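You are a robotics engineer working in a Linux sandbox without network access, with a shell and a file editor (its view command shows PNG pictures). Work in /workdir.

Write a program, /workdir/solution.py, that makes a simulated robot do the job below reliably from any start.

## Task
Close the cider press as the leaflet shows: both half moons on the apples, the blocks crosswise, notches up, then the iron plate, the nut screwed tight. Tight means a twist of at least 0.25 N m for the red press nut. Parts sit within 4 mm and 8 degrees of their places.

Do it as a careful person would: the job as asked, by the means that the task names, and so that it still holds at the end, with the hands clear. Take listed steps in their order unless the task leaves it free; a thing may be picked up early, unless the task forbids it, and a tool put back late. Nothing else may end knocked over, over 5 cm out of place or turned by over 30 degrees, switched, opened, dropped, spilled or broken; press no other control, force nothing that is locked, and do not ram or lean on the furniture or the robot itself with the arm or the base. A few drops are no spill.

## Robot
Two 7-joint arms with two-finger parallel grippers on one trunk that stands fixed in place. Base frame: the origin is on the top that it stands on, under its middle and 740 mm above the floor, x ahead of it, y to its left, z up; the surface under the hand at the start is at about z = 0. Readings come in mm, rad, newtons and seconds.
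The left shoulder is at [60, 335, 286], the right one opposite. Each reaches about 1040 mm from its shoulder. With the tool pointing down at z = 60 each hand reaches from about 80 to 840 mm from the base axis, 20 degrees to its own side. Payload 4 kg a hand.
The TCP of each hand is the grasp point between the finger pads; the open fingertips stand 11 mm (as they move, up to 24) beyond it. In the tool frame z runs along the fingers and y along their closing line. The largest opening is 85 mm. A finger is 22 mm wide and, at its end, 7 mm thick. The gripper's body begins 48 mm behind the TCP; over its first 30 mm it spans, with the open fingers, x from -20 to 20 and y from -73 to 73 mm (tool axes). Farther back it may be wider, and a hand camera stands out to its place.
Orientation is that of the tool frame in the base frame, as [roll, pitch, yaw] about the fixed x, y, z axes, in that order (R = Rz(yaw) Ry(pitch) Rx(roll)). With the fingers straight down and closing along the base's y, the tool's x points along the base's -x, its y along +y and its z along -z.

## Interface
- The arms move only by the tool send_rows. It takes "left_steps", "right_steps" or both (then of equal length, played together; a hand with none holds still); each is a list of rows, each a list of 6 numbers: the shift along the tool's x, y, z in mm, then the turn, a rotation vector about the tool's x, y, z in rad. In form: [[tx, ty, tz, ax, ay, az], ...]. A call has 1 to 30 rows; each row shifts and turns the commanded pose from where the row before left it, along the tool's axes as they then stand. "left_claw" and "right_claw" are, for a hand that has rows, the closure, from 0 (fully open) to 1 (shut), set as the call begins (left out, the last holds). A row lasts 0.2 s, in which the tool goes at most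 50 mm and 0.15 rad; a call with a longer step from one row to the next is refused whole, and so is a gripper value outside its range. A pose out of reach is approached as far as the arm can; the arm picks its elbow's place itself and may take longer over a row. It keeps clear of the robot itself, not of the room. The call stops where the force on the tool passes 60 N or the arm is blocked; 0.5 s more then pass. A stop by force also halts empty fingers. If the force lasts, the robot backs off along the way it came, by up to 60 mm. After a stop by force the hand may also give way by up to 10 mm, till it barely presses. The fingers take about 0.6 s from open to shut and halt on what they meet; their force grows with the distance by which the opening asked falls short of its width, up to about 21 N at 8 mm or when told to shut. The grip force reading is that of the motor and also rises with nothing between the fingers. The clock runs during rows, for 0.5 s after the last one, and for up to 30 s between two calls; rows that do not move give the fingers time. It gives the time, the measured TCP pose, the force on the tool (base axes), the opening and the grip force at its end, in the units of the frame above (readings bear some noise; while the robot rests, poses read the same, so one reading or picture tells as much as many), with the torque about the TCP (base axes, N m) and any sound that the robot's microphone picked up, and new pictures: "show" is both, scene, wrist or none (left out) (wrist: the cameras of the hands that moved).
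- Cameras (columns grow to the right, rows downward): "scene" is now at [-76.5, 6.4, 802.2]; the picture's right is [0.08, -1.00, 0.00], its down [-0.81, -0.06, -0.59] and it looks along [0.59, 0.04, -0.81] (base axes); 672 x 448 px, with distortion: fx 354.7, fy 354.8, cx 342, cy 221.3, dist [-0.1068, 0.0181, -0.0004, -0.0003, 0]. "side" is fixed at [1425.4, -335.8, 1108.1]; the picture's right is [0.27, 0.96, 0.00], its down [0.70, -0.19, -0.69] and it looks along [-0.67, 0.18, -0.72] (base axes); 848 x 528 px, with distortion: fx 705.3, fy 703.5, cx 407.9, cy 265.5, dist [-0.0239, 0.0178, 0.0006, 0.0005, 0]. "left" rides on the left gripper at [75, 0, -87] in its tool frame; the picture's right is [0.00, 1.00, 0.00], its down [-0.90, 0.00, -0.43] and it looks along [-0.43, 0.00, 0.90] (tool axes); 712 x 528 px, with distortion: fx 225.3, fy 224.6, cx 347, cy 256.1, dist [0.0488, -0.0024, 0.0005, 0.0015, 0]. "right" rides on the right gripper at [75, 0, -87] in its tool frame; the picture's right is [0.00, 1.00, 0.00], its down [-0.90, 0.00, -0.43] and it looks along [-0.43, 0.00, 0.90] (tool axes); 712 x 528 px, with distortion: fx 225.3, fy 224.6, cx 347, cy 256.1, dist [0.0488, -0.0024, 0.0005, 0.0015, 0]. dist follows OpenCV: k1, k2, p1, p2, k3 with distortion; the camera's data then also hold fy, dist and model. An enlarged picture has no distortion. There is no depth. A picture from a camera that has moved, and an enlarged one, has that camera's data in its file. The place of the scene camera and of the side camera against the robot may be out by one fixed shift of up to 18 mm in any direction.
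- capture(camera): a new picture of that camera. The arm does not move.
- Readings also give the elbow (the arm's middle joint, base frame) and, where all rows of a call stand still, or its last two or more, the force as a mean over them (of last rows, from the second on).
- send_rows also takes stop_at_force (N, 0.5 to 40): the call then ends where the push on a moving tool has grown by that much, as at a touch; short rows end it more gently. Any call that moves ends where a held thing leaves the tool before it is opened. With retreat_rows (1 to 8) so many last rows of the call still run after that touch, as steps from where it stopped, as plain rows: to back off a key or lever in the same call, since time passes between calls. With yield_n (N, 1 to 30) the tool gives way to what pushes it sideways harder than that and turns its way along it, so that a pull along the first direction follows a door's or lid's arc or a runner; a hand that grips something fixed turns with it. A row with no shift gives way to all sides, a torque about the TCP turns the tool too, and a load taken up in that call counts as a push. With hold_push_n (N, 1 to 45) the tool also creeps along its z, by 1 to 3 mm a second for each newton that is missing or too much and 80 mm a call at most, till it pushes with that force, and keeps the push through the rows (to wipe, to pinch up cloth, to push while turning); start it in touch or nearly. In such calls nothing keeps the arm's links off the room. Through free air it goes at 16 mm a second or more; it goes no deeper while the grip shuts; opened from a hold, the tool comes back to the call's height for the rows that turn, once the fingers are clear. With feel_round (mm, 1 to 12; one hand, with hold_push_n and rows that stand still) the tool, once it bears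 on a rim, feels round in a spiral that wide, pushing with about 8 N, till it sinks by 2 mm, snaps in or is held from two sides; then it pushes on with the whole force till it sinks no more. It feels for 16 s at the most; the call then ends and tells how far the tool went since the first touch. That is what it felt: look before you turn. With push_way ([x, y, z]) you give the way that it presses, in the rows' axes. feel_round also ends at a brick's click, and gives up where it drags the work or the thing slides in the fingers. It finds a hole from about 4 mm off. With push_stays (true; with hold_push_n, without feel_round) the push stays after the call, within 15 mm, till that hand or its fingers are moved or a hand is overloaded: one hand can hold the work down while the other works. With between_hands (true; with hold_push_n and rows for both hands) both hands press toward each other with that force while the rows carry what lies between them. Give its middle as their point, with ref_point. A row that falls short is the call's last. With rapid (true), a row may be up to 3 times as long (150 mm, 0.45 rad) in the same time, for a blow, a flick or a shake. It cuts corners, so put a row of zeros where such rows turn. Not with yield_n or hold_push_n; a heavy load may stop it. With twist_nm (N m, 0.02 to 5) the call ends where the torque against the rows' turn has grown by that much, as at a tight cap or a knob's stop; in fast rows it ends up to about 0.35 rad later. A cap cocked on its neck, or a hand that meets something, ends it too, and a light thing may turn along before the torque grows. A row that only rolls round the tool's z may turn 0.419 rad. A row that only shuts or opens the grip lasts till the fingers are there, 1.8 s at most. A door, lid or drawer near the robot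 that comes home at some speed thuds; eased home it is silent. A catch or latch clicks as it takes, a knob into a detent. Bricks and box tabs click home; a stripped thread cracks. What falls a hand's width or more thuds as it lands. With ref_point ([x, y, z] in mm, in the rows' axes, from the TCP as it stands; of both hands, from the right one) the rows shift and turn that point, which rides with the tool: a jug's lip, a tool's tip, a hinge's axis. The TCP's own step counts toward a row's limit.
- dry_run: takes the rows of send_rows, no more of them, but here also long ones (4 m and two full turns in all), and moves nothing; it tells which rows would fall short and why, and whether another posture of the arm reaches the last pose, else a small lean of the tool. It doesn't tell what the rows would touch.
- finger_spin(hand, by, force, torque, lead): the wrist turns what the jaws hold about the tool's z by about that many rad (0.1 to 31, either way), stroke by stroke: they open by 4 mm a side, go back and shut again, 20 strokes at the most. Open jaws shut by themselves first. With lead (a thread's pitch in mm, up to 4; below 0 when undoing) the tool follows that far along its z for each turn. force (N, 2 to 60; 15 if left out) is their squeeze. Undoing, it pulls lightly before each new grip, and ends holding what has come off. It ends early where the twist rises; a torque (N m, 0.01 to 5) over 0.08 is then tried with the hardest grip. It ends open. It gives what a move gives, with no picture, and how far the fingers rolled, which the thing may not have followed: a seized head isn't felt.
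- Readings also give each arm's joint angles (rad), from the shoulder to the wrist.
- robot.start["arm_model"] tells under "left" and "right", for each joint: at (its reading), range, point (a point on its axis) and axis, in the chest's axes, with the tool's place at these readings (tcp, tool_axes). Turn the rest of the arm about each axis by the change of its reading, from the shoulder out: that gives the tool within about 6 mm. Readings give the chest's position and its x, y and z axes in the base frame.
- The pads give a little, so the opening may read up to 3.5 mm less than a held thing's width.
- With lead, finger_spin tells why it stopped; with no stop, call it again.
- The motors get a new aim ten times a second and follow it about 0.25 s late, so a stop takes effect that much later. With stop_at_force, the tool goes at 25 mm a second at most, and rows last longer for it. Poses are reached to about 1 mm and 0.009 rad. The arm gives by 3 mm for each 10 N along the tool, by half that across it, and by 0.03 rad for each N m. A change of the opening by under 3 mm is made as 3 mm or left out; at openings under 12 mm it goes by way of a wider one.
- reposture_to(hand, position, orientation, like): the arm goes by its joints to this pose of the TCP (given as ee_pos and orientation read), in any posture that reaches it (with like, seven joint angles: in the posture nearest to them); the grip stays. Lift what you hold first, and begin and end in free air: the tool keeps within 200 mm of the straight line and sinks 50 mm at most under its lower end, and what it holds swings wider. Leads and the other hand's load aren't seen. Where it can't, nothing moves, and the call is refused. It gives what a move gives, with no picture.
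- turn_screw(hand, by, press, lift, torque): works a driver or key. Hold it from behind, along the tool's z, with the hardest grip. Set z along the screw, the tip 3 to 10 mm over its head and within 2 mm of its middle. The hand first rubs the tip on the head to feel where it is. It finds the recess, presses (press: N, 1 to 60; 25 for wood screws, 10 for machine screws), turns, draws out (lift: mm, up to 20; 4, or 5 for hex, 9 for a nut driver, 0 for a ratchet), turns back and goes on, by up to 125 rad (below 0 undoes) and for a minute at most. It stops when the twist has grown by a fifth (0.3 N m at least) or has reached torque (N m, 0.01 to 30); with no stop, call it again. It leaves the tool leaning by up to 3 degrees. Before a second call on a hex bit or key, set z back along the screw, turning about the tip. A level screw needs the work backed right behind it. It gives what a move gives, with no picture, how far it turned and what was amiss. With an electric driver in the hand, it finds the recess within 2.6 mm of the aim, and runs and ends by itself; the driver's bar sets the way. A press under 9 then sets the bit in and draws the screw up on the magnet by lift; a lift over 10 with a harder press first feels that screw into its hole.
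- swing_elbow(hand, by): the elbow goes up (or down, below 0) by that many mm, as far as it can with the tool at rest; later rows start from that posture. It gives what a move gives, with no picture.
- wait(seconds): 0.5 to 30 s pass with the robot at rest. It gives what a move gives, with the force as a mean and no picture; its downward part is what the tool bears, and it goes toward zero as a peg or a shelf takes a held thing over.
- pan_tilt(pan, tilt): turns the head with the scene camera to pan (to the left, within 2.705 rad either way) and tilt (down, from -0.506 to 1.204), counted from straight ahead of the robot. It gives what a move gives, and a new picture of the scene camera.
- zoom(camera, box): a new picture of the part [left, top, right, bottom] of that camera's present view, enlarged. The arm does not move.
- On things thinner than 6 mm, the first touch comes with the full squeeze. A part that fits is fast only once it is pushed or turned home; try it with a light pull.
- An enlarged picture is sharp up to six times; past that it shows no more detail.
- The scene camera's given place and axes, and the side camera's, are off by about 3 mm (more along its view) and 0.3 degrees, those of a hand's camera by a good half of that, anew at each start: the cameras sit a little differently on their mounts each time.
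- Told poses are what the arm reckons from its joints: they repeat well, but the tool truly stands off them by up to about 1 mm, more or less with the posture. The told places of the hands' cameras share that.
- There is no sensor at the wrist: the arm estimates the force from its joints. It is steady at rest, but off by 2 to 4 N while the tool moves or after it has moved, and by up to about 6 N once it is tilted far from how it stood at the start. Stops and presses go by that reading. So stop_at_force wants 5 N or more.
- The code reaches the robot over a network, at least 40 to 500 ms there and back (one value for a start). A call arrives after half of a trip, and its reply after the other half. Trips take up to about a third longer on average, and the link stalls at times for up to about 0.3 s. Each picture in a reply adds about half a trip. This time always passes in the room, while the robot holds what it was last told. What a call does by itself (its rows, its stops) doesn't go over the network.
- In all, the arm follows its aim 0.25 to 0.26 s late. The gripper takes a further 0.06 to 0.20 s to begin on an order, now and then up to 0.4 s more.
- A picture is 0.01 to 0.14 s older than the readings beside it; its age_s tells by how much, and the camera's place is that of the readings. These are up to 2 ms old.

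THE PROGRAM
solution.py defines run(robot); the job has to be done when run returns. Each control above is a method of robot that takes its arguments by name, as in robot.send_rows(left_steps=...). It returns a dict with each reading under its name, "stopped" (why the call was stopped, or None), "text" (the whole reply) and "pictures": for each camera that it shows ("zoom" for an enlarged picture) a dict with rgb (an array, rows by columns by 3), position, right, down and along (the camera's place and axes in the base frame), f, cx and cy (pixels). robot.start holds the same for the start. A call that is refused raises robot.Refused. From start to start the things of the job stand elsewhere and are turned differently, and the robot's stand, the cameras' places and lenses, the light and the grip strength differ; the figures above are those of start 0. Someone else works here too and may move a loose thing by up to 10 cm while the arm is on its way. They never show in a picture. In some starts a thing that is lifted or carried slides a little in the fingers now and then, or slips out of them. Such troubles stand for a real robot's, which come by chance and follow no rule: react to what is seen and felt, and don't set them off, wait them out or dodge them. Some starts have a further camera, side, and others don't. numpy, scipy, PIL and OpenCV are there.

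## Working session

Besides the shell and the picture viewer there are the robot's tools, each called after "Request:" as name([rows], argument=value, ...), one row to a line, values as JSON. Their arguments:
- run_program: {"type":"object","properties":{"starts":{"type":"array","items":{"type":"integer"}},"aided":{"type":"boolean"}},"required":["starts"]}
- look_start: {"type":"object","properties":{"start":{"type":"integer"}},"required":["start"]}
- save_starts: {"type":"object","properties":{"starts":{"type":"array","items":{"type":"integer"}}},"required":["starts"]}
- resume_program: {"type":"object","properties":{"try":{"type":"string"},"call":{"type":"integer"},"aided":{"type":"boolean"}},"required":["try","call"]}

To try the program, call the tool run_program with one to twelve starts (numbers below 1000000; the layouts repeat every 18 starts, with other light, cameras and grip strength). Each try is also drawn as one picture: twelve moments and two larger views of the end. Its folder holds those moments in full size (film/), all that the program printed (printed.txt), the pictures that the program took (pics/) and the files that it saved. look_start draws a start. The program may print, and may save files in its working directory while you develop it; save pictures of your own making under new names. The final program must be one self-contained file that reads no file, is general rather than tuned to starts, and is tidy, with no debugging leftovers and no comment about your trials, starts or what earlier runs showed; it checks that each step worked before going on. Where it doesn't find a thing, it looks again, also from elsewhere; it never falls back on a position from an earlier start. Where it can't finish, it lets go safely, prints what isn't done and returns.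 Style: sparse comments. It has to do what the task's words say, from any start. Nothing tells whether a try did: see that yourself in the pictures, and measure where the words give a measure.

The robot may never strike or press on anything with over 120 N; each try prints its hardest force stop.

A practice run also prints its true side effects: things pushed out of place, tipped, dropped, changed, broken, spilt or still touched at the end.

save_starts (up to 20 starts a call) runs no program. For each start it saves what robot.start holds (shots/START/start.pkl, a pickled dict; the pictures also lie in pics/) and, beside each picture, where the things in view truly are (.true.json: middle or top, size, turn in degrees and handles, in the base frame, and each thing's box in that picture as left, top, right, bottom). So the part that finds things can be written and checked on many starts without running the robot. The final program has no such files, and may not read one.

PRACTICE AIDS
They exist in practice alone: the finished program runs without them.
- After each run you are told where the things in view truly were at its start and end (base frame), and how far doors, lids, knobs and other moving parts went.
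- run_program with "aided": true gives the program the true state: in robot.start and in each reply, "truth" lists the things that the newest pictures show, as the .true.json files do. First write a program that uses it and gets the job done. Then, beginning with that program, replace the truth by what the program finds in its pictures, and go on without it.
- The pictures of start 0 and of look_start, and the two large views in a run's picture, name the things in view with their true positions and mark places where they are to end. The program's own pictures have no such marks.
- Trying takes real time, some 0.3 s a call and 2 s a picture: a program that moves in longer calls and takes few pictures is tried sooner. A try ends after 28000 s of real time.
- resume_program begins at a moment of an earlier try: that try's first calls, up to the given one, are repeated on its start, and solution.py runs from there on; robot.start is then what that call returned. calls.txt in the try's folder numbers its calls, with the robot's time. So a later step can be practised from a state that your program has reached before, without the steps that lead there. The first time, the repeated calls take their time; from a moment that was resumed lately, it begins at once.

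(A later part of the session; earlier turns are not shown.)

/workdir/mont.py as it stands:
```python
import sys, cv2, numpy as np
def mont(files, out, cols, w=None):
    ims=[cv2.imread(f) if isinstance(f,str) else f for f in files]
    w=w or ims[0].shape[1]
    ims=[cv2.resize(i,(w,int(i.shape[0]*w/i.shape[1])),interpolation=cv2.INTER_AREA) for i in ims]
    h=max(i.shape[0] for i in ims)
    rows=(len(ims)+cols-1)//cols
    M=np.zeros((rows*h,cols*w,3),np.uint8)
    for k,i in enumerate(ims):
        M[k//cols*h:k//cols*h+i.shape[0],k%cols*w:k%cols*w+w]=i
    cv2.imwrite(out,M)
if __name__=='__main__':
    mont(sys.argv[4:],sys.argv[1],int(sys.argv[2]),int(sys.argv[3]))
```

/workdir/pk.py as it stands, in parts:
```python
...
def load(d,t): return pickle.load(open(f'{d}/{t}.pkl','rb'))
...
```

View /workdir/tmp/a.png

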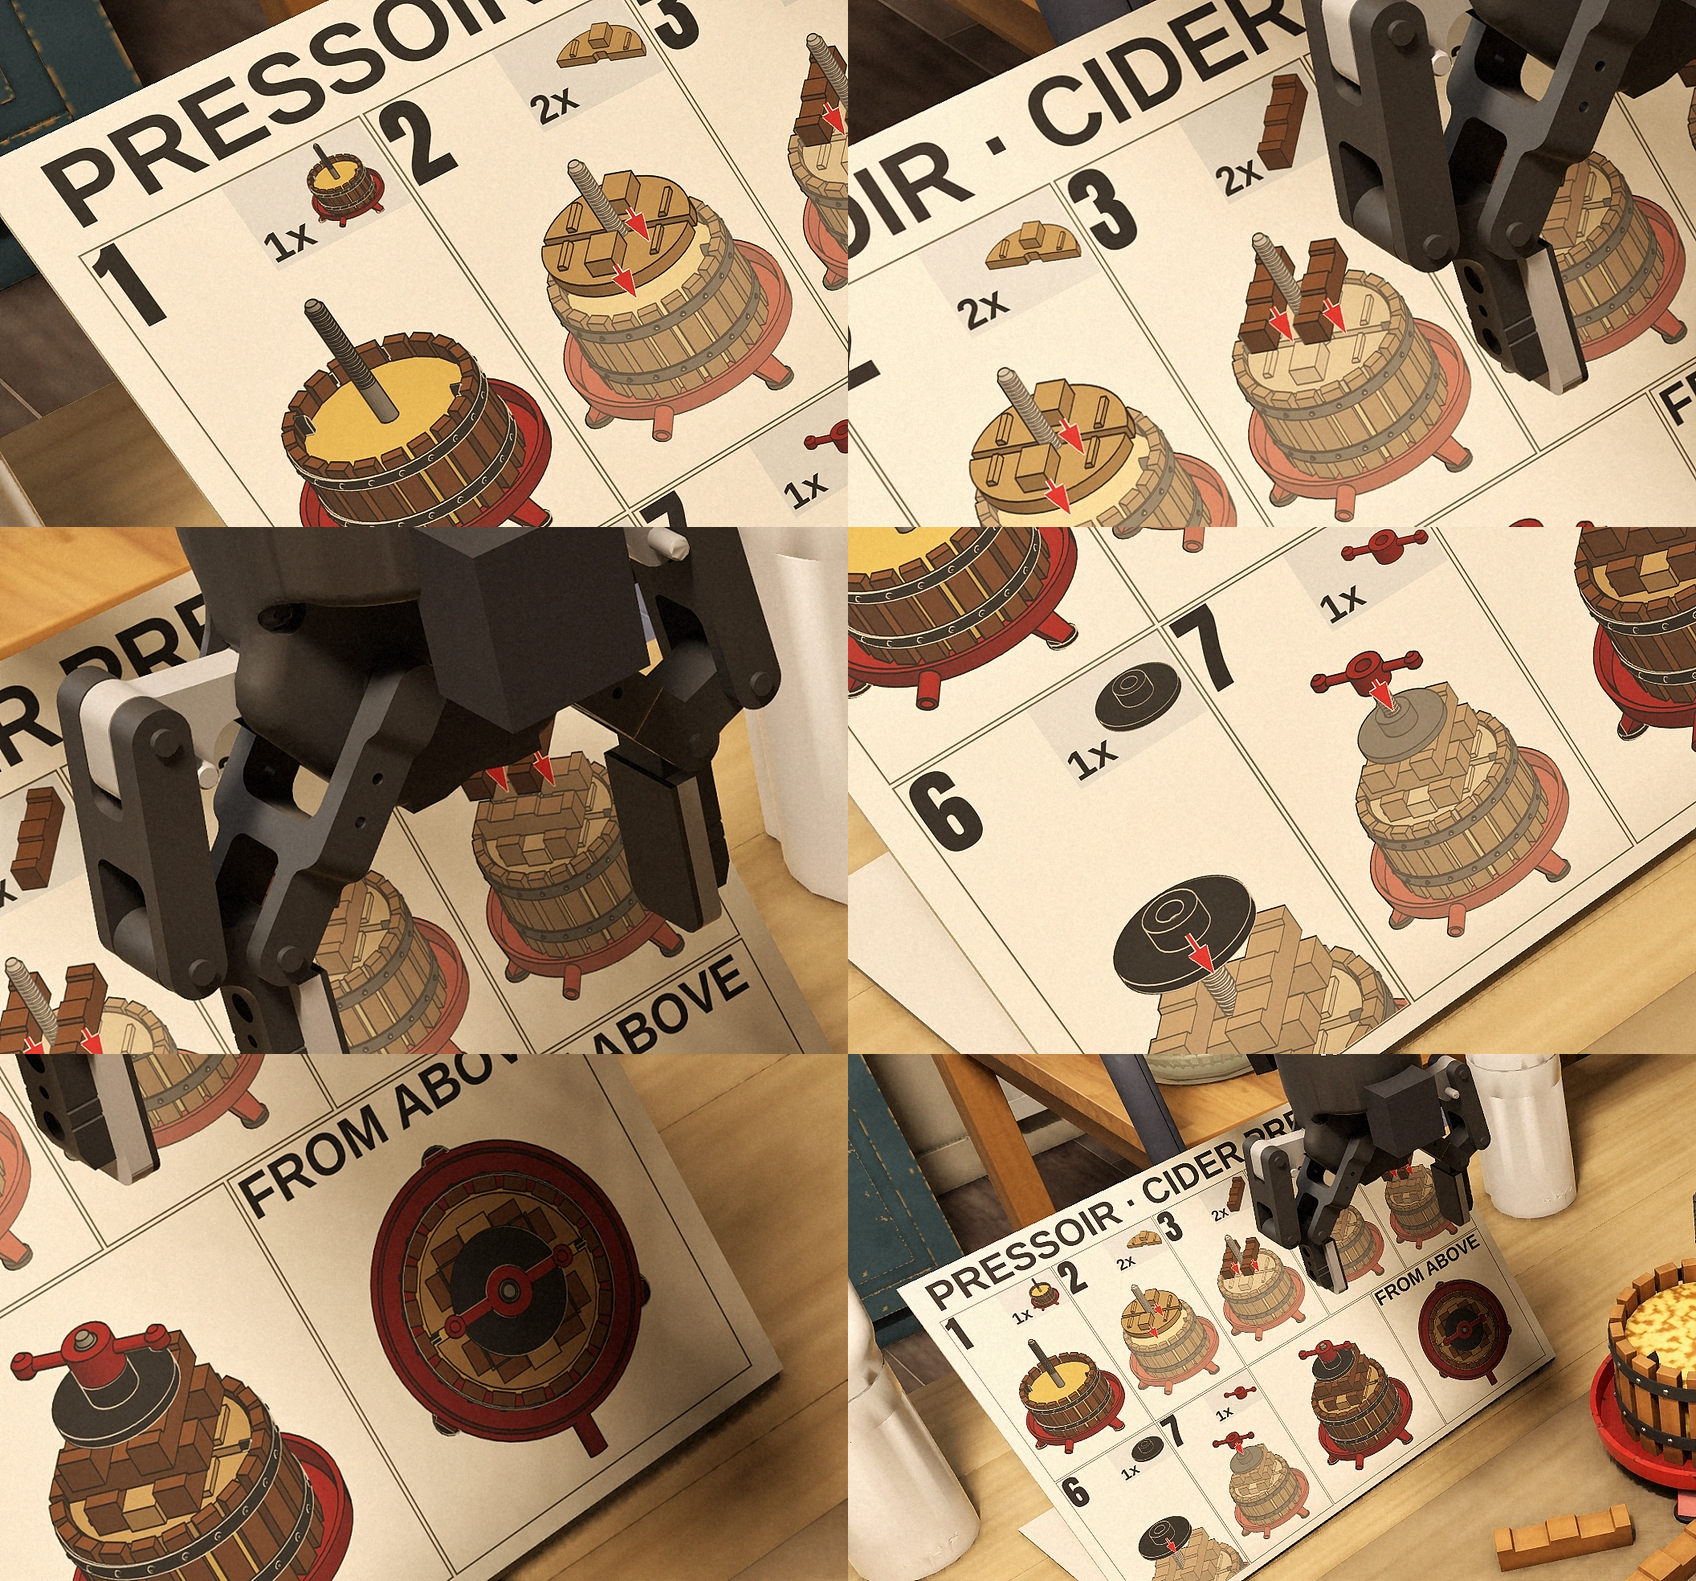

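View /workdir/tmp/b.png

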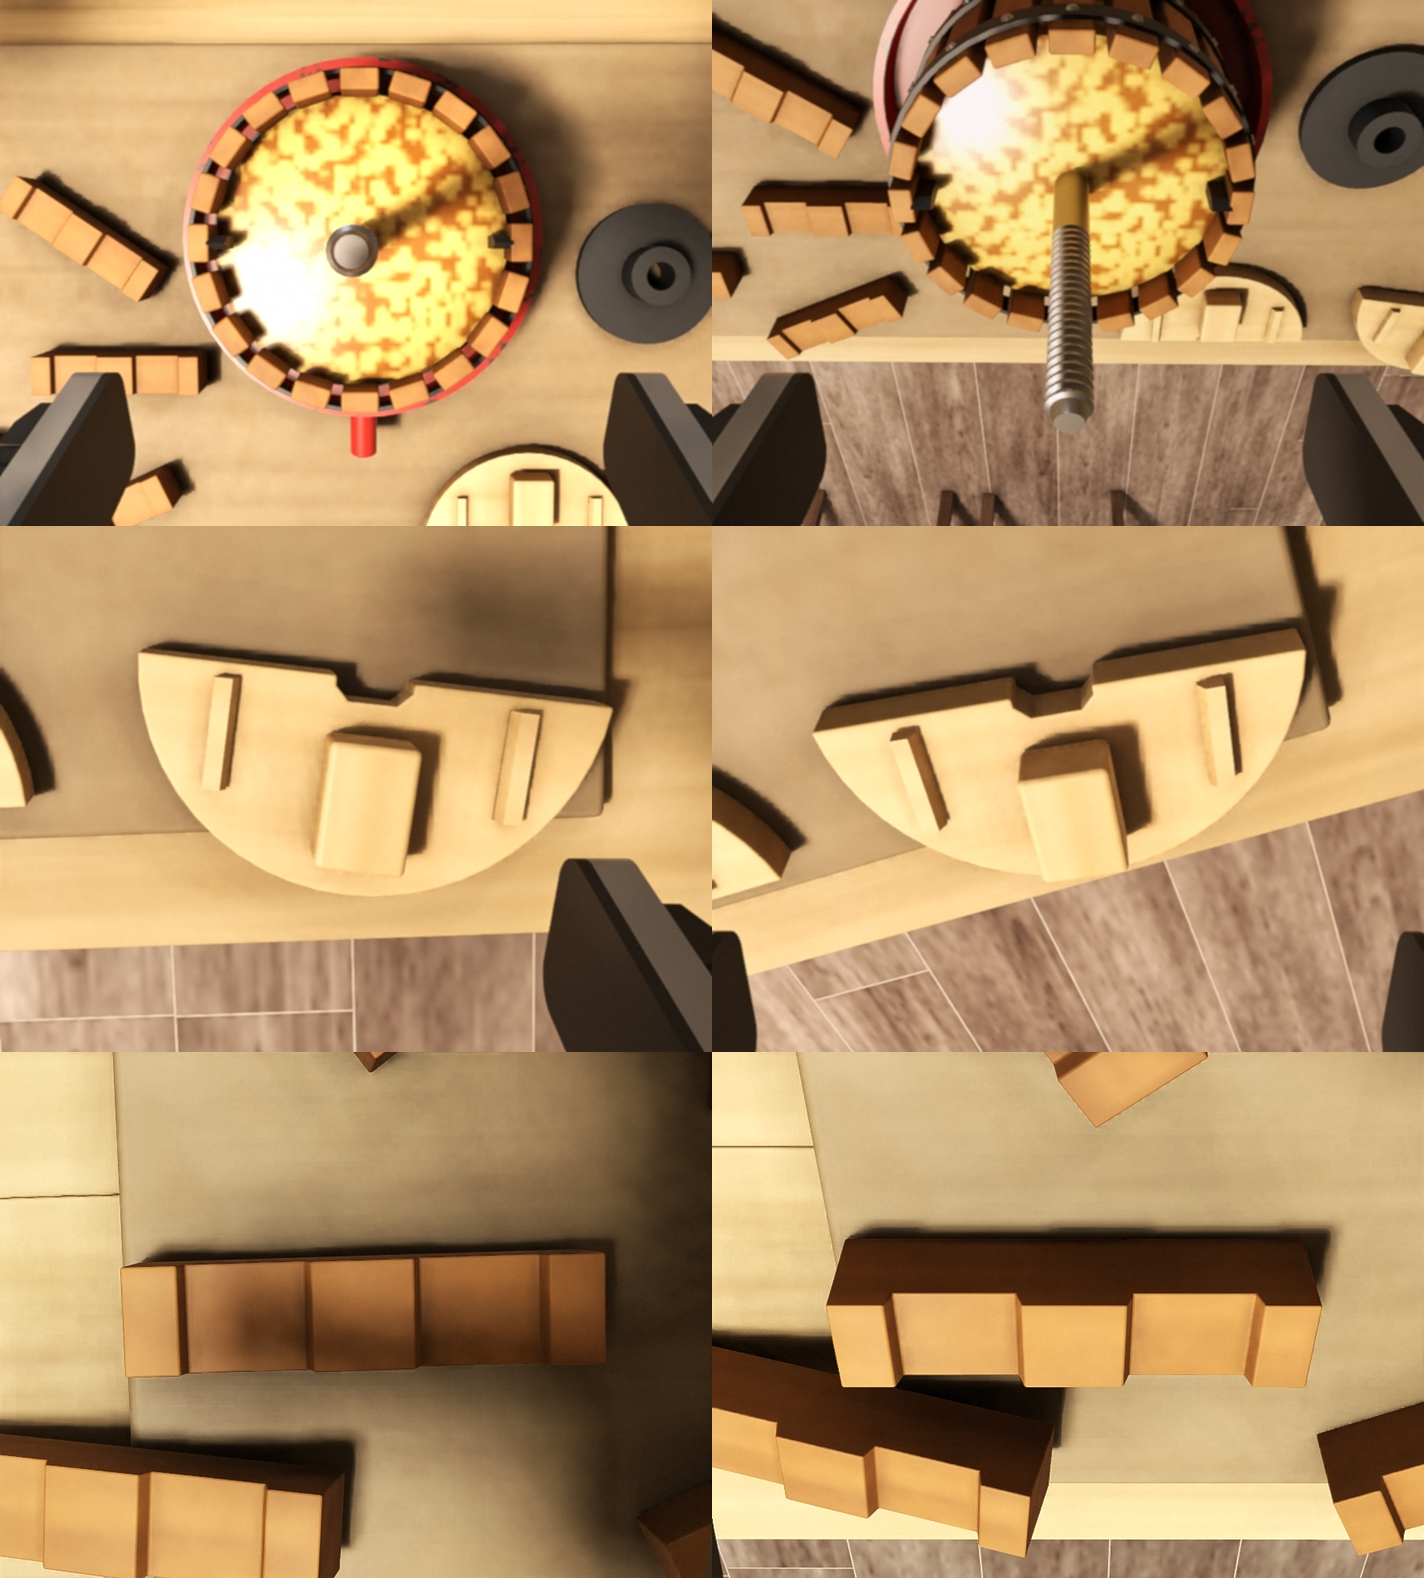

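View /workdir/tmp/c.png

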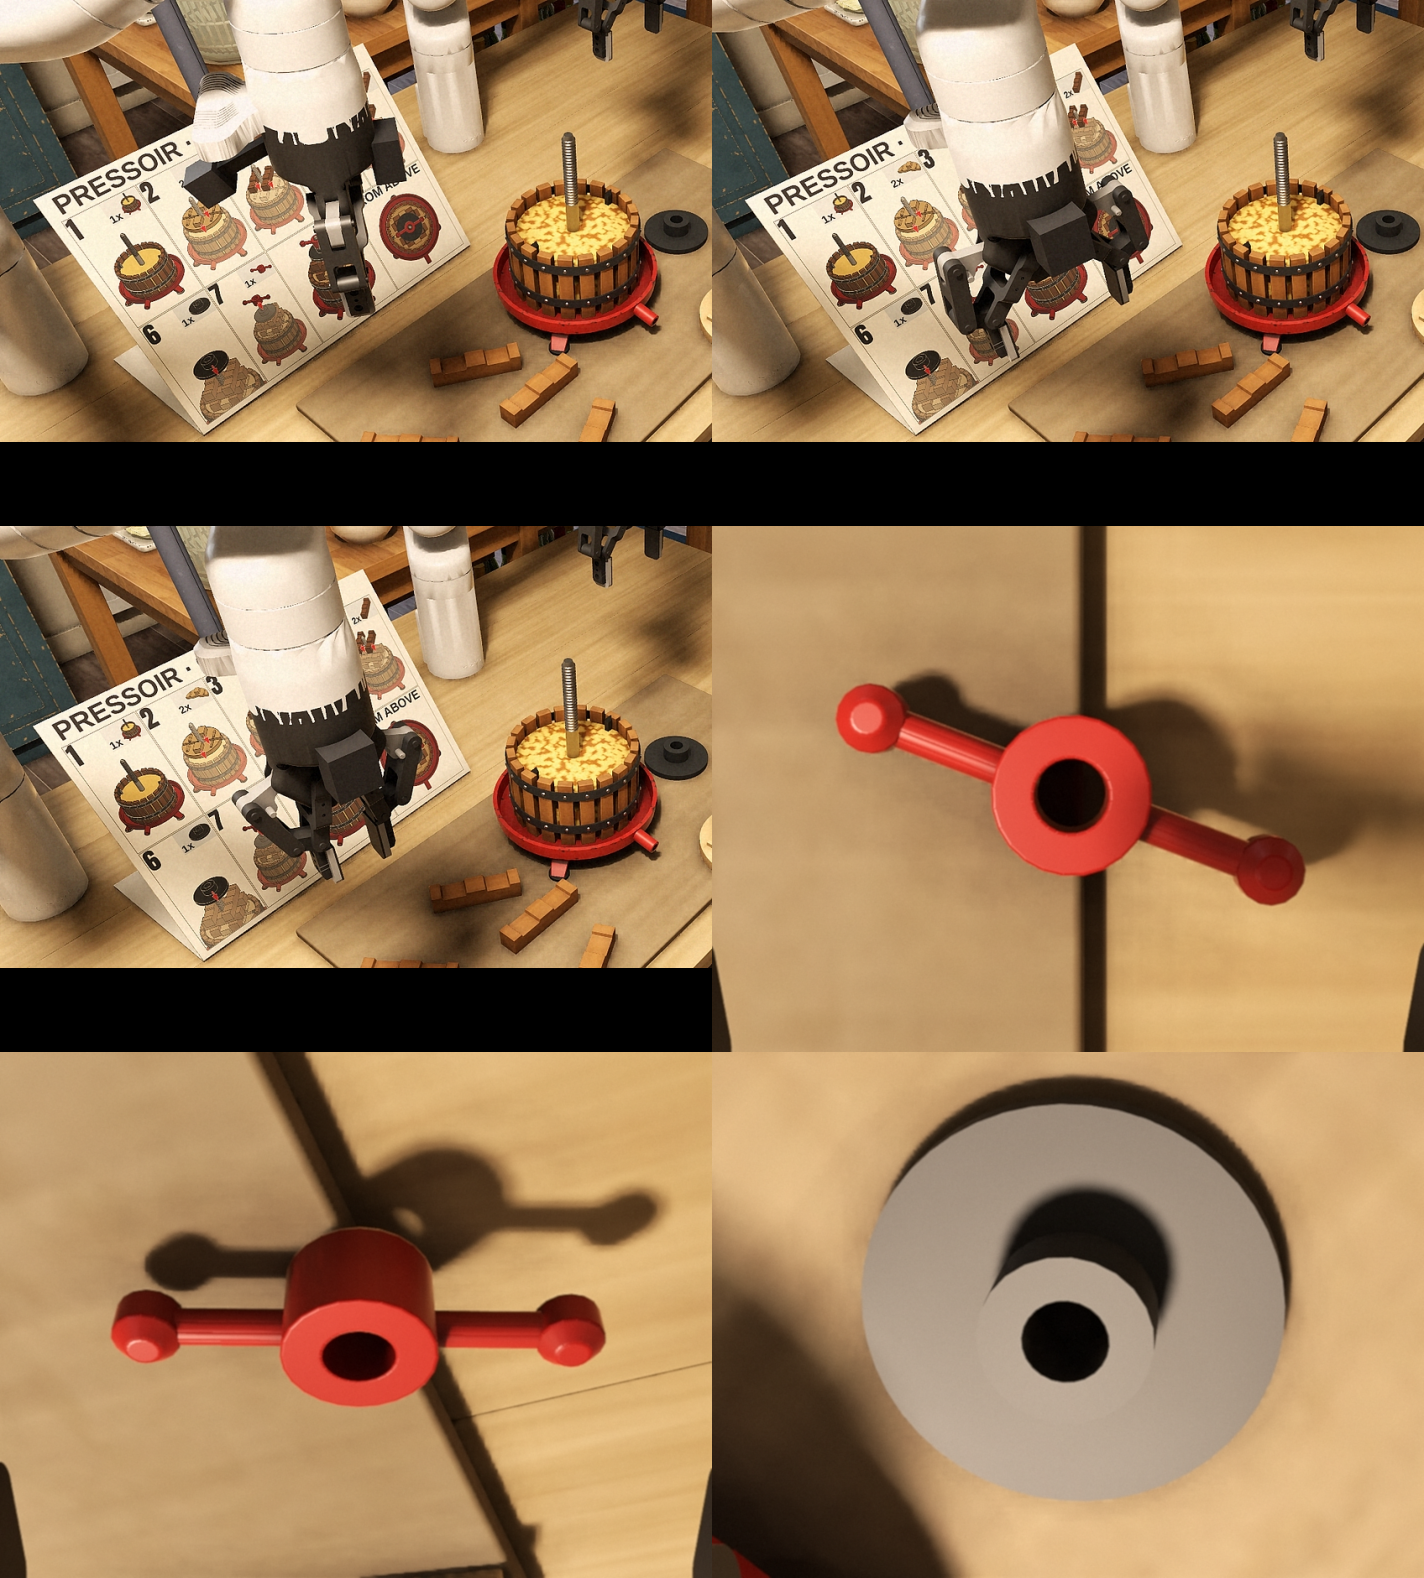

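```bash
cd /workdir; cat > kin.py <<'E'
import numpy as np
from scipy.spatial.transform import Rotation as Rot
def unit(v): v=np.asarray(v,float); return v/np.linalg.norm(v,axis=-1,keepdims=True)
class Kin:
    def __init__(s,m,chest):
        s.lim=np.array(m['range'])[:,1]; s.lo=np.array(m['range'])[:,0]
        s.pt=np.array(m['point'])+chest; s.ax=unit(m['axis']); s.home=np.eye(4); s.home[:3,:3]=Rot.from_matrix(np.array(m['tool_axes']).T).as_matrix(); s.home[:3,3]=np.array(m['tcp'])+chest
        Tz,p,a=s.chain(-np.array(m['at'])[None]); s.home,s.pt,s.ax=Tz[0],p[0],a[0]
    def chain(s,q):
        n=len(q); R=np.tile(np.eye(3),(n,1,1)); t=np.zeros((n,3)); P=[];A=[]
        for j in range(7):
            P.append(R@s.pt[j]+t); A.append(R@s.ax[j])
            Rj=Rot.from_rotvec(q[:,j,None]*s.ax[j]).as_matrix()
            t=t+np.einsum('nij,nj->ni',R,s.pt[j]-Rj@s.pt[j]); R=R@Rj
        M=np.tile(np.eye(4),(n,1,1)); M[:,:3,:3]=R; M[:,:3,3]=t
        return M@s.home,np.stack(P,1),np.stack(A,1)
E
python3 - <<'E'
import pickle,numpy as np
from kin import *
np.set_printoptions(precision=3,suppress=True,linewidth=160)
for st in (0,8):
  d=pickle.load(open(f'/workdir/shots/{st}/start.pkl','rb'))
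  for h in ('left','right'):
    k=Kin(d['arm_model'][h],np.array(d['chest position']))
    print(h); print(np.c_[k.pt,k.ax]); print(k.home)
    print(k.chain(np.array([d[h+'_joint angles']]))[0][0][:3,3],d[h+'_ee_pos'])
k=Kin(d['arm_model']['right'],np.array(d['chest position']))
print(k.chain(np.array([[-0.199, 0.911, -1.4, 0.904, 0.942, 1.847, 2.227],[-0.464, 0.799, -1.749, 1.422, 0.819, 1.805, 2.019]]))[0][:,:3,3])
E
```

```text
left
[[  60.     330.     157.5      0.       0.      -1.   ]
 [  59.955  335.404  285.8     -0.       1.       0.   ]
 [  59.964  341.761  496.274   -0.      -0.       1.   ]
 [  59.95   335.337  706.627   -0.       1.       0.   ]
 [  59.962  329.001  915.08    -0.      -0.       1.   ]
 [  59.941  328.821 1021.045   -0.       1.       0.   ]
 [  59.971  328.689 1188.545    0.      -0.       1.   ]]
[[  -1.       0.       0.      59.991]
 [  -0.      -1.      -0.     328.672]
 [   0.      -0.       1.    1330.545]
 [   0.       0.       0.       1.   ]]
[442.023 125.733 319.864] [442.9, 125.5, 320.0]
right
[[  60.    -330.     157.5      0.       0.       1.   ]
 [  59.983 -335.376  285.8     -0.       1.       0.   ]
 [  59.95  -341.749  496.253    0.       0.      -1.   ]
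 [  59.958 -335.42   706.564   -0.       1.       0.   ]
 [  59.924 -329.004  915.039    0.       0.      -1.   ]
 [  59.945 -328.842 1020.939    0.       1.       0.   ]
 [  59.923 -328.662 1188.339   -0.      -0.      -1.   ]]
[[  -1.       0.       0.      59.962]
 [  -0.      -1.       0.    -328.66 ]
 [   0.       0.       1.    1330.44 ]
 [   0.       0.       0.       1.   ]]
[ 342.493 -154.545  389.272] [342.4, -154.9, 389.3]
left
[[  60.     329.8    157.3      0.       0.      -1.   ]
 [  59.988  335.16   285.6      0.       1.       0.   ]
 [  60.019  341.532  496.019    0.       0.       1.   ]
 [  60.029  335.141  706.366    0.       1.      -0.   ]
 [  60.03   328.778  914.845    0.       0.       1.   ]
 [  60.031  328.62  1020.741    0.       1.      -0.   ]
 [  60.038  328.514 1188.241    0.       0.       1.   ]]
[[  -1.       0.       0.      59.997]
 [  -0.      -1.       0.     328.596]
 [   0.       0.       1.    1330.241]
 [   0.       0.       0.       1.   ]]
[448.057 307.915 313.843] [448.0, 308.1, 314.1]
right
[[  60.    -330.2    157.3      0.       0.       1.   ]
 [  59.981 -335.549  285.6      0.       1.       0.   ]
 [  60.01  -341.919  496.071   -0.       0.      -1.   ]
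 [  59.963 -335.511  706.419    0.       1.       0.   ]
 [  60.019 -329.178  914.866    0.      -0.      -1.   ]
 [  60.    -329.045 1020.816    0.       1.      -0.   ]
 [  59.94  -328.834 1188.216    0.      -0.      -1.   ]]
[[  -1.      -0.      -0.      59.835]
 [   0.      -1.       0.    -328.815]
 [  -0.       0.       1.    1330.316]
 [   0.       0.       0.       1.   ]]
[453.837 -77.119 335.946] [453.6, -76.4, 336.6]
[[ 600.128 -199.838  329.932]
 [ 449.582 -199.681  350.539]]
```

```bash
cd /workdir; mkdir -p src; cat > src/a_base.py <<'E'
"""Close the cider press: half moons, three crossed layers of blocks, iron plate, nut.

Lengths are in mm, poses are 4x4 matrices in the robot's base frame.
"""
import itertools

import cv2
import numpy as np
from scipy.spatial import ConvexHull
from scipy.spatial.transform import Rotation

HANDS = ("left", "right")
UP = np.array([0.0, 0.0, 1.0])


class Trouble(Exception):
    """A step did not work out."""


# ---------------------------------------------------------------- poses

def unit(v):
    v = np.asarray(v, float)
    return v / np.maximum(np.linalg.norm(v, axis=-1, keepdims=True), 1e-9)


def pose(rot=None, at=(0, 0, 0)):
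    m = np.eye(4)
    if rot is not None:
        m[:3, :3] = rot
    m[:3, 3] = at
    return m


def shift(x=0.0, y=0.0, z=0.0):
    return pose(at=(x, y, z))


def turn(axis, degrees):
    return pose(Rotation.from_euler(axis, degrees, degrees=True).as_matrix())


def inv(m):
    return pose(m[:3, :3].T, -m[:3, :3].T @ m[:3, 3])


def apply(m, points):
    return np.asarray(points, float) @ m[:3, :3].T + m[:3, 3]


def rotvec(m):
    return Rotation.from_matrix(m[:3, :3]).as_rotvec()


def nudged(m, step):
    """m shifted by step[:3] and turned about its own origin by step[3:], in the outer axes."""
    return pose(Rotation.from_rotvec(step[3:]).as_matrix() @ m[:3, :3], m[:3, 3] + step[:3])


def apart(a, b):
    """Distance and angle in degrees between two poses."""
    return np.linalg.norm(a[:3, 3] - b[:3, 3]), np.degrees(np.linalg.norm(rotvec(inv(a) @ b)))


def heading(m, axis=0):
    return np.degrees(np.arctan2(m[1, axis], m[0, axis]))


def tilt(m):
    return np.degrees(np.arccos(np.clip(m[2, 2], -1, 1)))


def wrap(degrees, period=360.0):
    return (degrees + period / 2) % period - period / 2


def tool_down(head, lean=0.0):
    """Fingers down, camera side facing `head`, the wrist leaning `lean` degrees that way."""
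    return turn("z", head) @ turn("y", lean) @ turn("x", 180)


# ---------------------------------------------------------------- kinematics

class Chain:
    """A seven-joint arm with a shoulder, an elbow and a wrist."""

    def __init__(self, model, chest):
        self.low, self.high = np.array(model["range"]).T
        self.points = apply(chest, model["point"])
        self.axes = unit(model["axis"]) @ chest[:3, :3].T
        axes = Rotation.from_matrix(np.array(model["tool_axes"]).T).as_matrix()
        self.tool = chest @ pose(axes, model["tcp"])
        self.tool, self.points, self.axes = (v[0] for v in self.forward(-np.array([model["at"]])))
        self.sign = np.sign(self.axes[:, 1] + self.axes[:, 2])
        self.shoulder = self.points[1]
        self.upper, self.fore, self.hand = np.diff([*self.points[[1, 3, 5], 2], self.tool[2, 3]])

    def forward(self, q):
        """Tool poses, joint points and joint axes for rows of joint angles."""
        rot, at = np.tile(np.eye(3), (len(q), 1, 1)), np.zeros((len(q), 3))
        points, axes = [], []
        for j, (point, axis) in enumerate(zip(self.points, self.axes)):
            points.append(rot @ point + at)
            axes.append(rot @ axis)
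            rot = rot @ Rotation.from_rotvec(q[:, j, None] * axis).as_matrix()
            at = points[-1] - rot @ point
        out = np.tile(np.eye(4), (len(q), 1, 1))
        out[:, :3, :3], out[:, :3, 3] = rot, at
        return out @ self.tool, np.stack(points, 1), np.stack(axes, 1)

    def follow(self, q, goal, steps=4):
        """Joint angles near q that reach the goal pose, and whether they do."""
        for _ in range(steps + 1):
            tool, points, axes = self.forward(q)
            spin = Rotation.from_matrix(goal[:3, :3] @ tool[:, :3, :3].transpose(0, 2, 1))
            miss = np.hstack([(goal[:3, 3] - tool[:, :3, 3]) / 300, spin.as_rotvec()])
            there = np.abs(miss).max(1) < 1e-3
            if there.all():
                break
            jac = np.dstack([np.cross(axes, tool[:, None, :3, 3] - points) / 300, axes])
            normal = jac.transpose(0, 2, 1) @ jac + 1e-4 * np.eye(6)
            q = q + np.clip((jac @ np.linalg.solve(normal, miss[..., None]))[..., 0], -0.4, 0.4)
        return q, there

    def slack(self, q):
        """How far the nearest joint is from its end."""
        return np.minimum(q - self.low, self.high - q).min(-1)

    def postures(self, goal, swings=np.radians(np.arange(-80, 81, 10))):
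        """Postures with a raised elbow that put the tool at the goal."""
        line = goal[:3, 3] - self.hand * goal[:3, 2] - self.shoulder
        span = np.linalg.norm(line)
        if not 260 < span < self.upper + self.fore - 2:
            return np.zeros((0, 7))
        line = line / span
        along = (span ** 2 + self.upper ** 2 - self.fore ** 2) / (2 * span)
        top = unit(UP - line * line[2])
        out = np.cos(swings)[:, None] * top + np.sin(swings)[:, None] * np.cross(line, top)
        elbow = along * line + np.sqrt(self.upper ** 2 - along ** 2) * out
        hinge = np.cross(out, line)
        upper, fore = (np.dstack([np.cross(hinge, z), hinge, z])
                       for z in (unit(elbow), unit(span * line - elbow)))
        bend = np.arccos((upper[:, :, 2] * fore[:, :, 2]).sum(1))[:, None]
        wrist = fore.transpose(0, 2, 1) @ goal[:3, :3] @ self.tool[:3, :3].T
        q = np.vstack([np.hstack([a, bend, b]) for a in self.ball(upper) for b in self.ball(wrist)])
        q, there = self.follow(wrap(q * self.sign, 2 * np.pi), goal)
        return q[there & (self.slack(q) > 0)]

    @staticmethod
    def ball(rot):
        """Both sets of z, y, z angles of the rotations."""
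        angles = np.c_[np.arctan2(rot[:, 1, 2], rot[:, 0, 2]), np.arccos(np.clip(rot[:, 2, 2], -1, 1)),
                       np.arctan2(rot[:, 2, 1], -rot[:, 2, 0])]
        return angles, angles * (1, -1, 1) + (np.pi, 0, np.pi)


E
cat > t2.py <<'E'
exec(open('src/a_base.py').read())
import pickle,time
np.set_printoptions(precision=2,suppress=True,linewidth=160)
d=pickle.load(open(f'/workdir/shots/8/start.pkl','rb'))
for h in HANDS:
    c=Chain(d['arm_model'][h],pose(np.array(d['chest axes']).T,d['chest position']))
    P=pose(Rotation.from_euler('xyz',d[h+'_orientation']).as_matrix(),d[h+'_ee_pos'])
    t=time.time();q=c.postures(P);print(time.time()-t,len(q)); q0=np.array(d[h+'_joint angles'])
    print(q[np.argsort(np.abs(q-q0).max(1))[:2]],q0)
for s in range(18):
    d=pickle.load(open(f'/workdir/shots/{s}/start.pkl','rb')); print(np.array(d['left_joint angles']),np.array(d['right_joint angles']), d['pictures']['left']['f'], d['pictures']['left']['rgb'].shape, (inv(pose(Rotation.from_euler('xyz',d['left_orientation']).as_matrix(),d['left_ee_pos']))@pose(None,d['pictures']['left']['position']))[:3,3])
E
python3 t2.py
cat src/a_base.py > solution.py; cat >> solution.py <<'E'
import pickle
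np.set_printoptions(precision=2,suppress=True,linewidth=160)
class X:
    def __init__(s,robot):
        s.r=robot; s.last=d=dict(robot.start); s.c={h:Chain(d['arm_model'][h],pose(np.array(d['chest axes']).T,d['chest position'])) for h in HANDS}
    def call(s,name,**k):
        o=getattr(s.r,name)(**k); s.last.update(o); return o
    def pose(s,h): return pose(Rotation.from_euler('xyz',s.last[h+'_orientation']).as_matrix(),s.last[h+'_ee_pos'])
    def rep(s,h,P,far=False):
        c=s.c[h]; q=c.postures(P); q0=np.array(s.last[h+'_joint angles'])
        if not len(q): print('no ik'); return False
        cost=np.abs(q-q0).max(1)*(-1 if far else 1)+3*np.maximum(0.3-c.slack(q),0)-c.forward(q)[1][:,3,2]/200
        q=q[np.argmin(cost)]; t=s.last['time_s']
        path=c.forward(np.linspace(q0,q,30))[0][:,:3,3]
        a,b=path[0],path[-1]; u=unit(b-a); k=np.clip((path-a)@u,0,np.linalg.norm(b-a)); dev=np.linalg.norm(path-a-k[:,None]*u,axis=1).max()
        try: o=s.call('reposture_to',hand=h,position=list(P[:3,3]),orientation=list(Rotation.from_matrix(P[:3,:3]).as_euler('xyz')),like=list(q))
        except s.r.Refused as e: print('refused',e,'dev',dev,'sink',min(a[2],b[2])-path[:,2].min()); return False
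        print(h,'dq',q-q0,'miss',np.array(o[h+'_joint angles'])-q,'err',np.array(apart(s.pose(h),P)),'dt %.1f'%(o['time_s']-t),'dev %.0f sink %.0f'%(dev,min(a[2],b[2])-path[:,2].min()),o['stopped'],o[h+'_contact_force'])
        return True
    def zoom(s,cam,pt,r,tag):
        pic=s.call('capture',camera=cam)['pictures'][cam]
        R=np.array([pic['right'],pic['down'],pic['along']]); c=R@(np.array(pt,float)-pic['position'])
        K=np.array([[pic['f'],0,pic['cx']],[0,pic.get('fy',pic['f']),pic['cy']],[0,0,1]])
        uv=cv2.projectPoints(c[None],np.zeros(3),np.zeros(3),K,np.array(pic.get('dist',[0]*5),float))[0].ravel()
        h=r*pic['f']/c[2]
        o=s.call('zoom',camera=cam,box=[int(uv[0]-h),int(uv[1]-h),int(uv[0]+h),int(uv[1]+h)]); p=o['pictures']['zoom']
        p['tools']={h:s.pose(h) for h in HANDS}; p['gaps']={h:s.last[h+'_finger_gap'] for h in HANDS}
        pickle.dump(p,open(f'{tag}.pkl','wb')); return p
def camview(target,head,elev,dist):
    R=tool_down(head,90-elev-25.5)[:3,:3]
    return pose(R,np.array(target)-R@np.array([-0.43,0,0.903])*dist-R@np.array([75,0,-87.]))
def run(robot):
    x=X(robot)
    x.rep('right',shift(480,-200,300)@tool_down(180))
    print(x.last['text'])
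    x.rep('left',camview([480,-200,370],90,0,450))
    for k,hd in enumerate([180,90,0,-90]):
        x.rep('right',shift(480,-200,300)@tool_down(hd))
        x.zoom('left',[480,-200,385],125,f'g{k}')
    for k,cl in enumerate([0.45,0.73,1.0]):
        x.call('send_rows',right_steps=[[0]*6],right_claw=cl); print(cl,x.last['right_finger_gap'],x.last['time_s'],x.last['right_grip_force'])
        x.zoom('left',[480,-200,330],65,f'f{k}')
        x.zoom('right',apply(x.pose('right'),[0,0,0]),75,f'own{k}')
    x.call('send_rows',right_steps=[[0]*6],right_claw=0)
    x.zoom('right',apply(x.pose('right'),[0,0,0]),75,f'own3')
    x.rep('right',shift(400,-400,400)@tool_down(0))
    for k,(hd,el) in enumerate([(180,35),(90,40),(0,60),(135,60)]):
        if x.rep('left',camview([484,170,170],hd,el,330)): x.zoom('left',[484,170,150],130,f'pr{k}')
    x.rep('left',shift(400,400,400)@tool_down(0),far=True)
    x.rep('left',shift(400,400,400)@tool_down(90),far=True)
    x.rep('right',shift(400,-400,400)@tool_down(0),far=True)
E
```

```text
0.0020694732666015625 63
[[ 2.21 -0.63  1.53  1.64  0.63  1.54  2.42]
 [ 2.23 -0.74  1.4   1.64  0.73  1.63  2.31]] [ 2.21 -0.65  1.5   1.64  0.65  1.56  2.4 ]
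0.0014920234680175781 59
[[ 0.34  0.4  -0.36  1.28  0.14  1.48  2.45]
 [ 0.57  0.38  0.    1.29 -0.    1.47  2.57]] [ 0.37  0.4  -0.32  1.28  0.12  1.48  2.47]
[ 0.04  0.37 -0.65  1.44  0.22  1.41  2.44] [ 0.17  0.06 -0.41  1.54  0.02  1.55  2.57] 225.3 (528, 712, 3) [ 76.    -0.12 -87.9 ]
[ 0.52  0.22 -0.23  1.47  0.05  1.45  2.4 ] [-0.52  0.37 -1.22  1.54  0.34  1.47  2.43] 225.3 (528, 712, 3) [ 74.4    0.08 -88.1 ]
[-1.09  0.5  -1.68  1.38  0.5   1.79  2.65] [ 0.73  0.27 -0.    1.4   0.    1.47  2.4 ] 225.3 (528, 712, 3) [ 75.6   -0.02 -88.1 ]
[ 0.53  0.12 -0.09  1.4   0.01  1.63  2.52] [ 0.35  0.02 -0.19  1.52  0.    1.6   2.61] 225.3 (528, 712, 3) [ 75.2   -0.48 -87.9 ]
[ 0.54  0.2  -0.18  1.38  0.04  1.56  2.43] [-0.83  0.6  -1.55  1.49  0.6   1.62  2.46] 225.3 (528, 712, 3) [ 75.2    0.31 -88.2 ]
[-0.36 -0.04 -0.03  1.54 -0.    1.64 -2.81] [0.82 0.37 0.   1.3  0.   1.47 2.32] 225.3 (528, 712, 3) [ 74.7   0.1 -88.2]
[ 0.26  0.15 -0.43  1.53  0.06  1.47  2.45] [-0.35  0.44 -0.87  1.42  0.34  1.44  2.62] 225.3 (528, 712, 3) [ 75.1    0.64 -88.  ]
[ 0.33  0.01 -0.18  1.64  0.    1.5   2.63] [-0.18  0.3  -0.81  1.44  0.21  1.49  2.52] 225.3 (528, 712, 3) [ 75.7    0.27 -88.2 ]
[ 2.21 -0.65  1.5   1.64  0.65  1.56  2.4 ] [ 0.37  0.4  -0.32  1.28  0.12  1.48  2.47] 225.3 (528, 712, 3) [ 74.81   0.46 -87.77]
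[-0.08  0.42  0.49  1.33 -0.2   1.44 -2.58] [ 0.44  0.43 -0.28  1.13  0.12  1.59  2.45] 225.3 (528, 712, 3) [ 75.3   -0.42 -87.9 ]
[ 1.22 -0.26  0.89  1.66  0.21  1.65  2.81] [ 0.71  0.33 -0.08  1.51  0.03  1.3   2.35] 225.3 (528, 712, 3) [ 74.99   0.91 -87.82]
[ 0.22  0.61 -0.52  1.04  0.29  1.55  2.48] [-0.71  0.34 -1.38  1.51  0.33  1.56  2.48] 225.3 (528, 712, 3) [ 74.7   -0.02 -87.9 ]
[-0.01  0.34 -0.68  1.41  0.21  1.47  2.48] [-0.19  0.25 -0.72  1.55  0.16  1.41  2.6 ] 225.3 (528, 712, 3) [ 75.88  -0.26 -88.05]
[-0.1   0.08  0.51  1.53 -0.04  1.54 -2.53] [ 0.91  0.45  0.04  1.25 -0.02  1.45  2.27] 225.3 (528, 712, 3) [ 74.9   -0.41 -88.  ]
[ 0.29  0.16 -0.41  1.52  0.06  1.48  2.44] [-0.85  0.3  -1.45  1.55  0.3   1.55  2.55] 225.3 (528, 712, 3) [ 75.1    0.58 -88.  ]
[ 0.22  0.13 -0.44  1.53  0.06  1.49  2.48] [ 1.66 -0.21  0.97  1.64  0.18  1.62  2.45] 225.3 (528, 712, 3) [ 74.6    0.12 -88.1 ]
[ 0.26  0.11 -0.38  1.4   0.04  1.64  2.5 ] [-0.68  0.54 -1.32  1.51  0.53  1.49  2.5 ] 225.3 (528, 712, 3) [ 75.2   -0.37 -88.3 ]
[ 0.11  0.3  -0.49  1.38  0.14  1.49  2.55] [-0.64  0.38 -1.37  1.48  0.37  1.58  2.42] 225.3 (528, 712, 3) [ 75.8   -0.28 -87.7 ]
```

Request:
run_program(starts=[8])

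```text
start 8: the program ran to its end; ended at 109 s after 46 calls; force stops 0; side effects: none; picture: runs/004_start8/film.png
truly, at the start (base frame, mm): cider press middle [484.0, 170.0, 135.0], turned 90.0 degrees; half moon plate middle [644.0, 275.0, 28.0], turned 90.0 degrees; half moon plate middle [675.0, 439.0, 28.0], turned -99.0 degrees; oak block middle [656.0, -2.0, 24.0], turned -64.0 degrees; oak block middle [475.0, -6.0, 24.0], turned 56.0 degrees; oak block middle [560.0, 15.0, 24.0], turned 90.0 degrees; oak block middle [659.0, -178.0, 24.0], turned 85.0 degrees; oak block middle [615.0, -119.0, 24.0], turned 90.0 degrees; oak block middle [512.0, -136.0, 24.0], turned 36.0 degrees; iron pressure plate middle [498.0, 352.0, 25.0], turned 125.0 degrees; red press nut middle [513.0, 512.0, 24.0], turned 69.0 degrees; press board middle [520.0, 170.0, 6.0], turned 90.0 degrees; leaflet middle [199.0, -59.0, 133.0], turned 93.0 degrees
truly, at the end (base frame, mm): cider press middle [484.0, 170.0, 135.0], turned 90.0 degrees; half moon plate middle [644.0, 275.0, 28.0], turned 90.0 degrees; half moon plate middle [675.0, 439.0, 28.0], turned -99.0 degrees; oak block middle [656.0, -2.0, 24.0], turned -64.0 degrees; oak block middle [475.0, -6.0, 24.0], turned 56.0 degrees; oak block middle [560.0, 15.0, 24.0], turned 90.0 degrees; oak block middle [659.0, -178.0, 24.0], turned 85.0 degrees; oak block middle [615.0, -119.0, 24.0], turned 90.0 degrees; oak block middle [512.0, -136.0, 24.0], turned 36.0 degrees; iron pressure plate middle [498.0, 352.0, 25.0], turned 125.0 degrees; red press nut middle [513.0, 512.0, 24.0], turned 69.0 degrees
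3, -0.653, 1.501, 1.641, 0.653, 1.557, 2.4]
left_elbow: [218.8, 523.9, 624.1]
right_ee_pos: [479.6, -200.0, 300.1]
right_orientation: [3.14, 0.002, -3.141]
right_contact_force: [0.2, 0.1, 0.7]
right_wrist_torque: [-0.01, 0.22, 0.09]
right_finger_gap: 85.2
right_grip_force: 0.0
right_joint angles: [-0.003, 0.358, -0.431, 1.477, 0.15, 1.339, 2.704]
right_elbow: [205.1, -335.9, 680.9]
chest position: [0.0, -0.2, 285.6]
chest axes: [[1.0, -0.0001, 0.0], [0.0001, 1.0, 0.0], [0.0, 0.0, 1.0]]
head pan, tilt: [0.176, 0.885]
left dq [-0.    0.12  0.62  0.07  1.76 -2.77 -0.55] miss [-0.04 -0.04 -0.09  0.01  0.05  0.05 -0.04] err [0.6  0.31] dt 9.7 dev 303 sink 2 None [3.8, -0.4, 0.6]
right dq [ 0.01 -0.    0.01 -0.   -0.01  0.    0.  ] miss [-0.01  0.   -0.01  0.    0.01 -0.   -0.  ] err [0.3  0.05] dt 1.2 dev 0 sink 0 None [0.1, 0.0, 0.7]
right dq [ 0.83  0.02  1.21  0.03 -0.42  0.03 -1.16] miss [-0.05 -0.01 -0.07 -0.    0.02 -0.01 -0.02] err [0.36 0.22] dt 6.0 dev 20 sink 19 None [2.1, 0.4, 0.6]
right dq [ 0.29  0.17  0.57  0.01 -0.27  0.11 -1.3 ] miss [-0.03 -0.03 -0.07  0.    0.04 -0.02 -0.04] err [0.44 0.24] dt 6.6 dev 8 sink 7 None [0.1, 0.8, 1.2]
right dq [ 0.03  0.03  0.07 -0.   -0.04  0.02 -1.53] miss [-0.01 -0.01 -0.03  0.    0.02 -0.01 -0.02] err [0.3  0.11] dt 7.2 dev 0 sink 0 None [-0.1, -0.1, -0.8]
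0.45 47.2 35.8 0.1
0.73 23.2 40.4 0.0
1.0 0.0 45.0 25.0
right dq [ 0.69 -0.96  0.17 -0.01  0.94  0.23  1.08] miss [-0.01  0.02  0.02 -0.   -0.02 -0.01  0.03] err [0.71 0.09] dt 5.9 dev 74 sink 0 None [1.4, 1.7, 0.6]
refused it found no way there; nothing moved dev 23.66167466215227 sink 0.0
left dq [ 0.36  0.24  0.7  -0.23  0.39 -0.28  0.03] miss [-0.1  -0.02 -0.15  0.    0.05  0.02 -0.05] err [0.68 0.1 ] dt 3.0 dev 33 sink 5 None [3.9, -1.4, -2.5]
left dq [-1.95  0.99 -2.1  -0.71 -0.06 -0.42  1.21] miss [ 0.    0.    0.01  0.   -0.    0.    0.  ] err [0.69 0.1 ] dt 8.0 dev 194 sink 0 None [0.7, 0.3, 0.9]
left dq [ 0.87 -0.12  1.31  0.78 -0.28  0.19 -1.81] miss [ 0.   -0.02 -0.03  0.    0.02  0.02 -0.03] err [0.33 0.1 ] dt 7.9 dev 15 sink 14 None [2.4, -1.0, 1.0]
refused it found no way there; nothing moved dev 635.2605491890539 sink 0.0
left dq [-2.6  -0.13 -3.26 -0.11 -5.36 -0.01  0.2 ] miss [ 0.01  0.01 -0.01 -0.    0.01 -0.   -0.01] err [0.81 0.26] dt 22.0 dev 506 sink 6 None [3.8, -0.1, -0.2]
right dq [-4.29  0.26 -3.54 -0.05 -0.56 -0.08  0.7 ] miss [ 0.09 -0.03  0.13 -0.   -0.04  0.01  0.05] err [0.42 0.17] dt 11.8 dev 147 sink 0 None [0.9, -0.1, 0.3]
```

```bash
cd /workdir; d=$(ls -d runs/* | tail -1); head -24 $d/printed.txt | cut -c1-400
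```

```text
right dq [-0.36 -0.04 -0.1   0.19  0.02 -0.14  0.24] miss [-0.01 -0.   -0.01  0.    0.   -0.   -0.  ] err [0.41 0.15] dt 2.0 dev 5 sink 0 None [0.2, 0.1, 0.7]
time_s: 2.0
left_ee_pos: [448.1, 308.0, 314.0]
left_orientation: [-3.142, 0.001, -3.14]
left_contact_force: [-0.1, -0.1, -0.1]
left_wrist_torque: [0.02, -0.01, 0.0]
left_finger_gap: 85.2
left_grip_force: 0.0
left_joint angles: [2.213, -0.653, 1.501, 1.641, 0.653, 1.557, 2.4]
left_elbow: [218.8, 523.9, 624.1]
right_ee_pos: [479.6, -200.0, 300.1]
right_orientation: [3.14, 0.002, -3.141]
right_contact_force: [0.2, 0.1, 0.7]
right_wrist_torque: [-0.01, 0.22, 0.09]
right_finger_gap: 85.2
right_grip_force: 0.0
right_joint angles: [-0.003, 0.358, -0.431, 1.477, 0.15, 1.339, 2.704]
right_elbow: [205.1, -335.9, 680.9]
chest position: [0.0, -0.2, 285.6]
chest axes: [[1.0, -0.0001, 0.0], [0.0001, 1.0, 0.0], [0.0, 0.0, 1.0]]
head pan, tilt: [0.176, 0.885]
left dq [-0.    0.12  0.62  0.07  1.76 -2.77 -0.55] miss [-0.04 -0.04 -0.09  0.01  0.05  0.05 -0.04] err [0.6  0.31] dt 9.7 dev 303 sink 2 None [3.8, -0.4, 0.6]
right dq [ 0.01 -0.    0.01 -0.   -0.01  0.    0.  ] miss [-0.01  0.   -0.01  0.    0.01 -0.   -0.  ] err [0.3  0.05] dt 1.2 dev 0 sink 0 None [0.1, 0.0, 0.7]
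right dq [ 0.83  0.02  1.21  0.03 -0.42  0.03 -1.16] miss [-0.05 -0.01 -0.07 -0.    0.02 -0.01 -0.02] err [0.36 0.22] dt 6.0 dev 20 sink 19 None [2.1, 0.4, 0.6]
```

```bash
cd /workdir; cat > rect.py <<'E'
exec(open('src/a_base.py').read())
import pickle
from mont import mont
def load(d,t): return pickle.load(open(f'runs/{d}/{t}.pkl','rb'))
def proj(p,P):
    R=np.array([p['right'],p['down'],p['along']]); c=(P-p['position'])@R.T
    return np.stack([p['f']*c[...,0]/c[...,2]+p['cx'],p.get('fy',p['f'])*c[...,1]/c[...,2]+p['cy']],-1)
def rect(p,M,ur,vr,s=3,g=10,gamma=1):
    u,v=np.meshgrid(np.arange(ur[0],ur[1],1/s),np.arange(vr[0],vr[1],1/s))
    uv=proj(p,apply(M,np.dstack([u,v,0*u]))).astype(np.float32)
    im=cv2.remap(p['rgb'][...,::-1].copy(),uv[...,0],uv[...,1],cv2.INTER_CUBIC)
    im=(255*(im/255.)**gamma).astype(np.uint8)
    o=im.copy()
    for a in range(-400,400,g):
        c=(0,255,255) if a%50==0 else (255,255,0)
        x=int(round((a-ur[0])*s)); y=int(round((a-vr[0])*s))
        cv2.line(o,(x,0),(x,9999),c,1); cv2.line(o,(0,y),(9999,y),c,1)
    im=cv2.addWeighted(im,.75,o,.25,0)
    for a in range(-400,400,2*g):
        x=int(round((a-ur[0])*s)); y=int(round((a-vr[0])*s))
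        cv2.putText(im,str(a),(x-10,10),0,.35,(255,0,255),1); cv2.putText(im,str(a),(0,y+4),0,.35,(255,0,255),1)
    return im
XZ=np.array([[1,0,0,0],[0,0,-1,0],[0,1,0,0],[0,0,0,1.]]); YZ=np.array([[0,0,1,0],[1,0,0,0],[0,1,0,0],[0,0,0,1.]])
E
python3 - <<'E'
exec(open('/workdir/rect.py').read())
d='004_start8'
ims=[]
for t,M in (('g0',XZ),('g2',XZ),('g1',YZ),('g3',YZ)):
    p=load(d,t); ims.append(rect(p,p['tools']['right']@M,(-115,115),(-200,35),3,gamma=.6))
mont(ims,'tmp/a.png',2)
ims=[]
for t in ('f0','f1','f2'):
    p=load(d,t); ims.append(rect(p,p['tools']['right']@shift(-11)@YZ,(-70,70),(-80,35),4,gamma=.5))
ims+=[load(d,f'own{k}')['rgb'][...,::-1].copy() for k in (0,1,3)]
mont(ims,'tmp/b.png',3)
E
```

```text
(no output)
```

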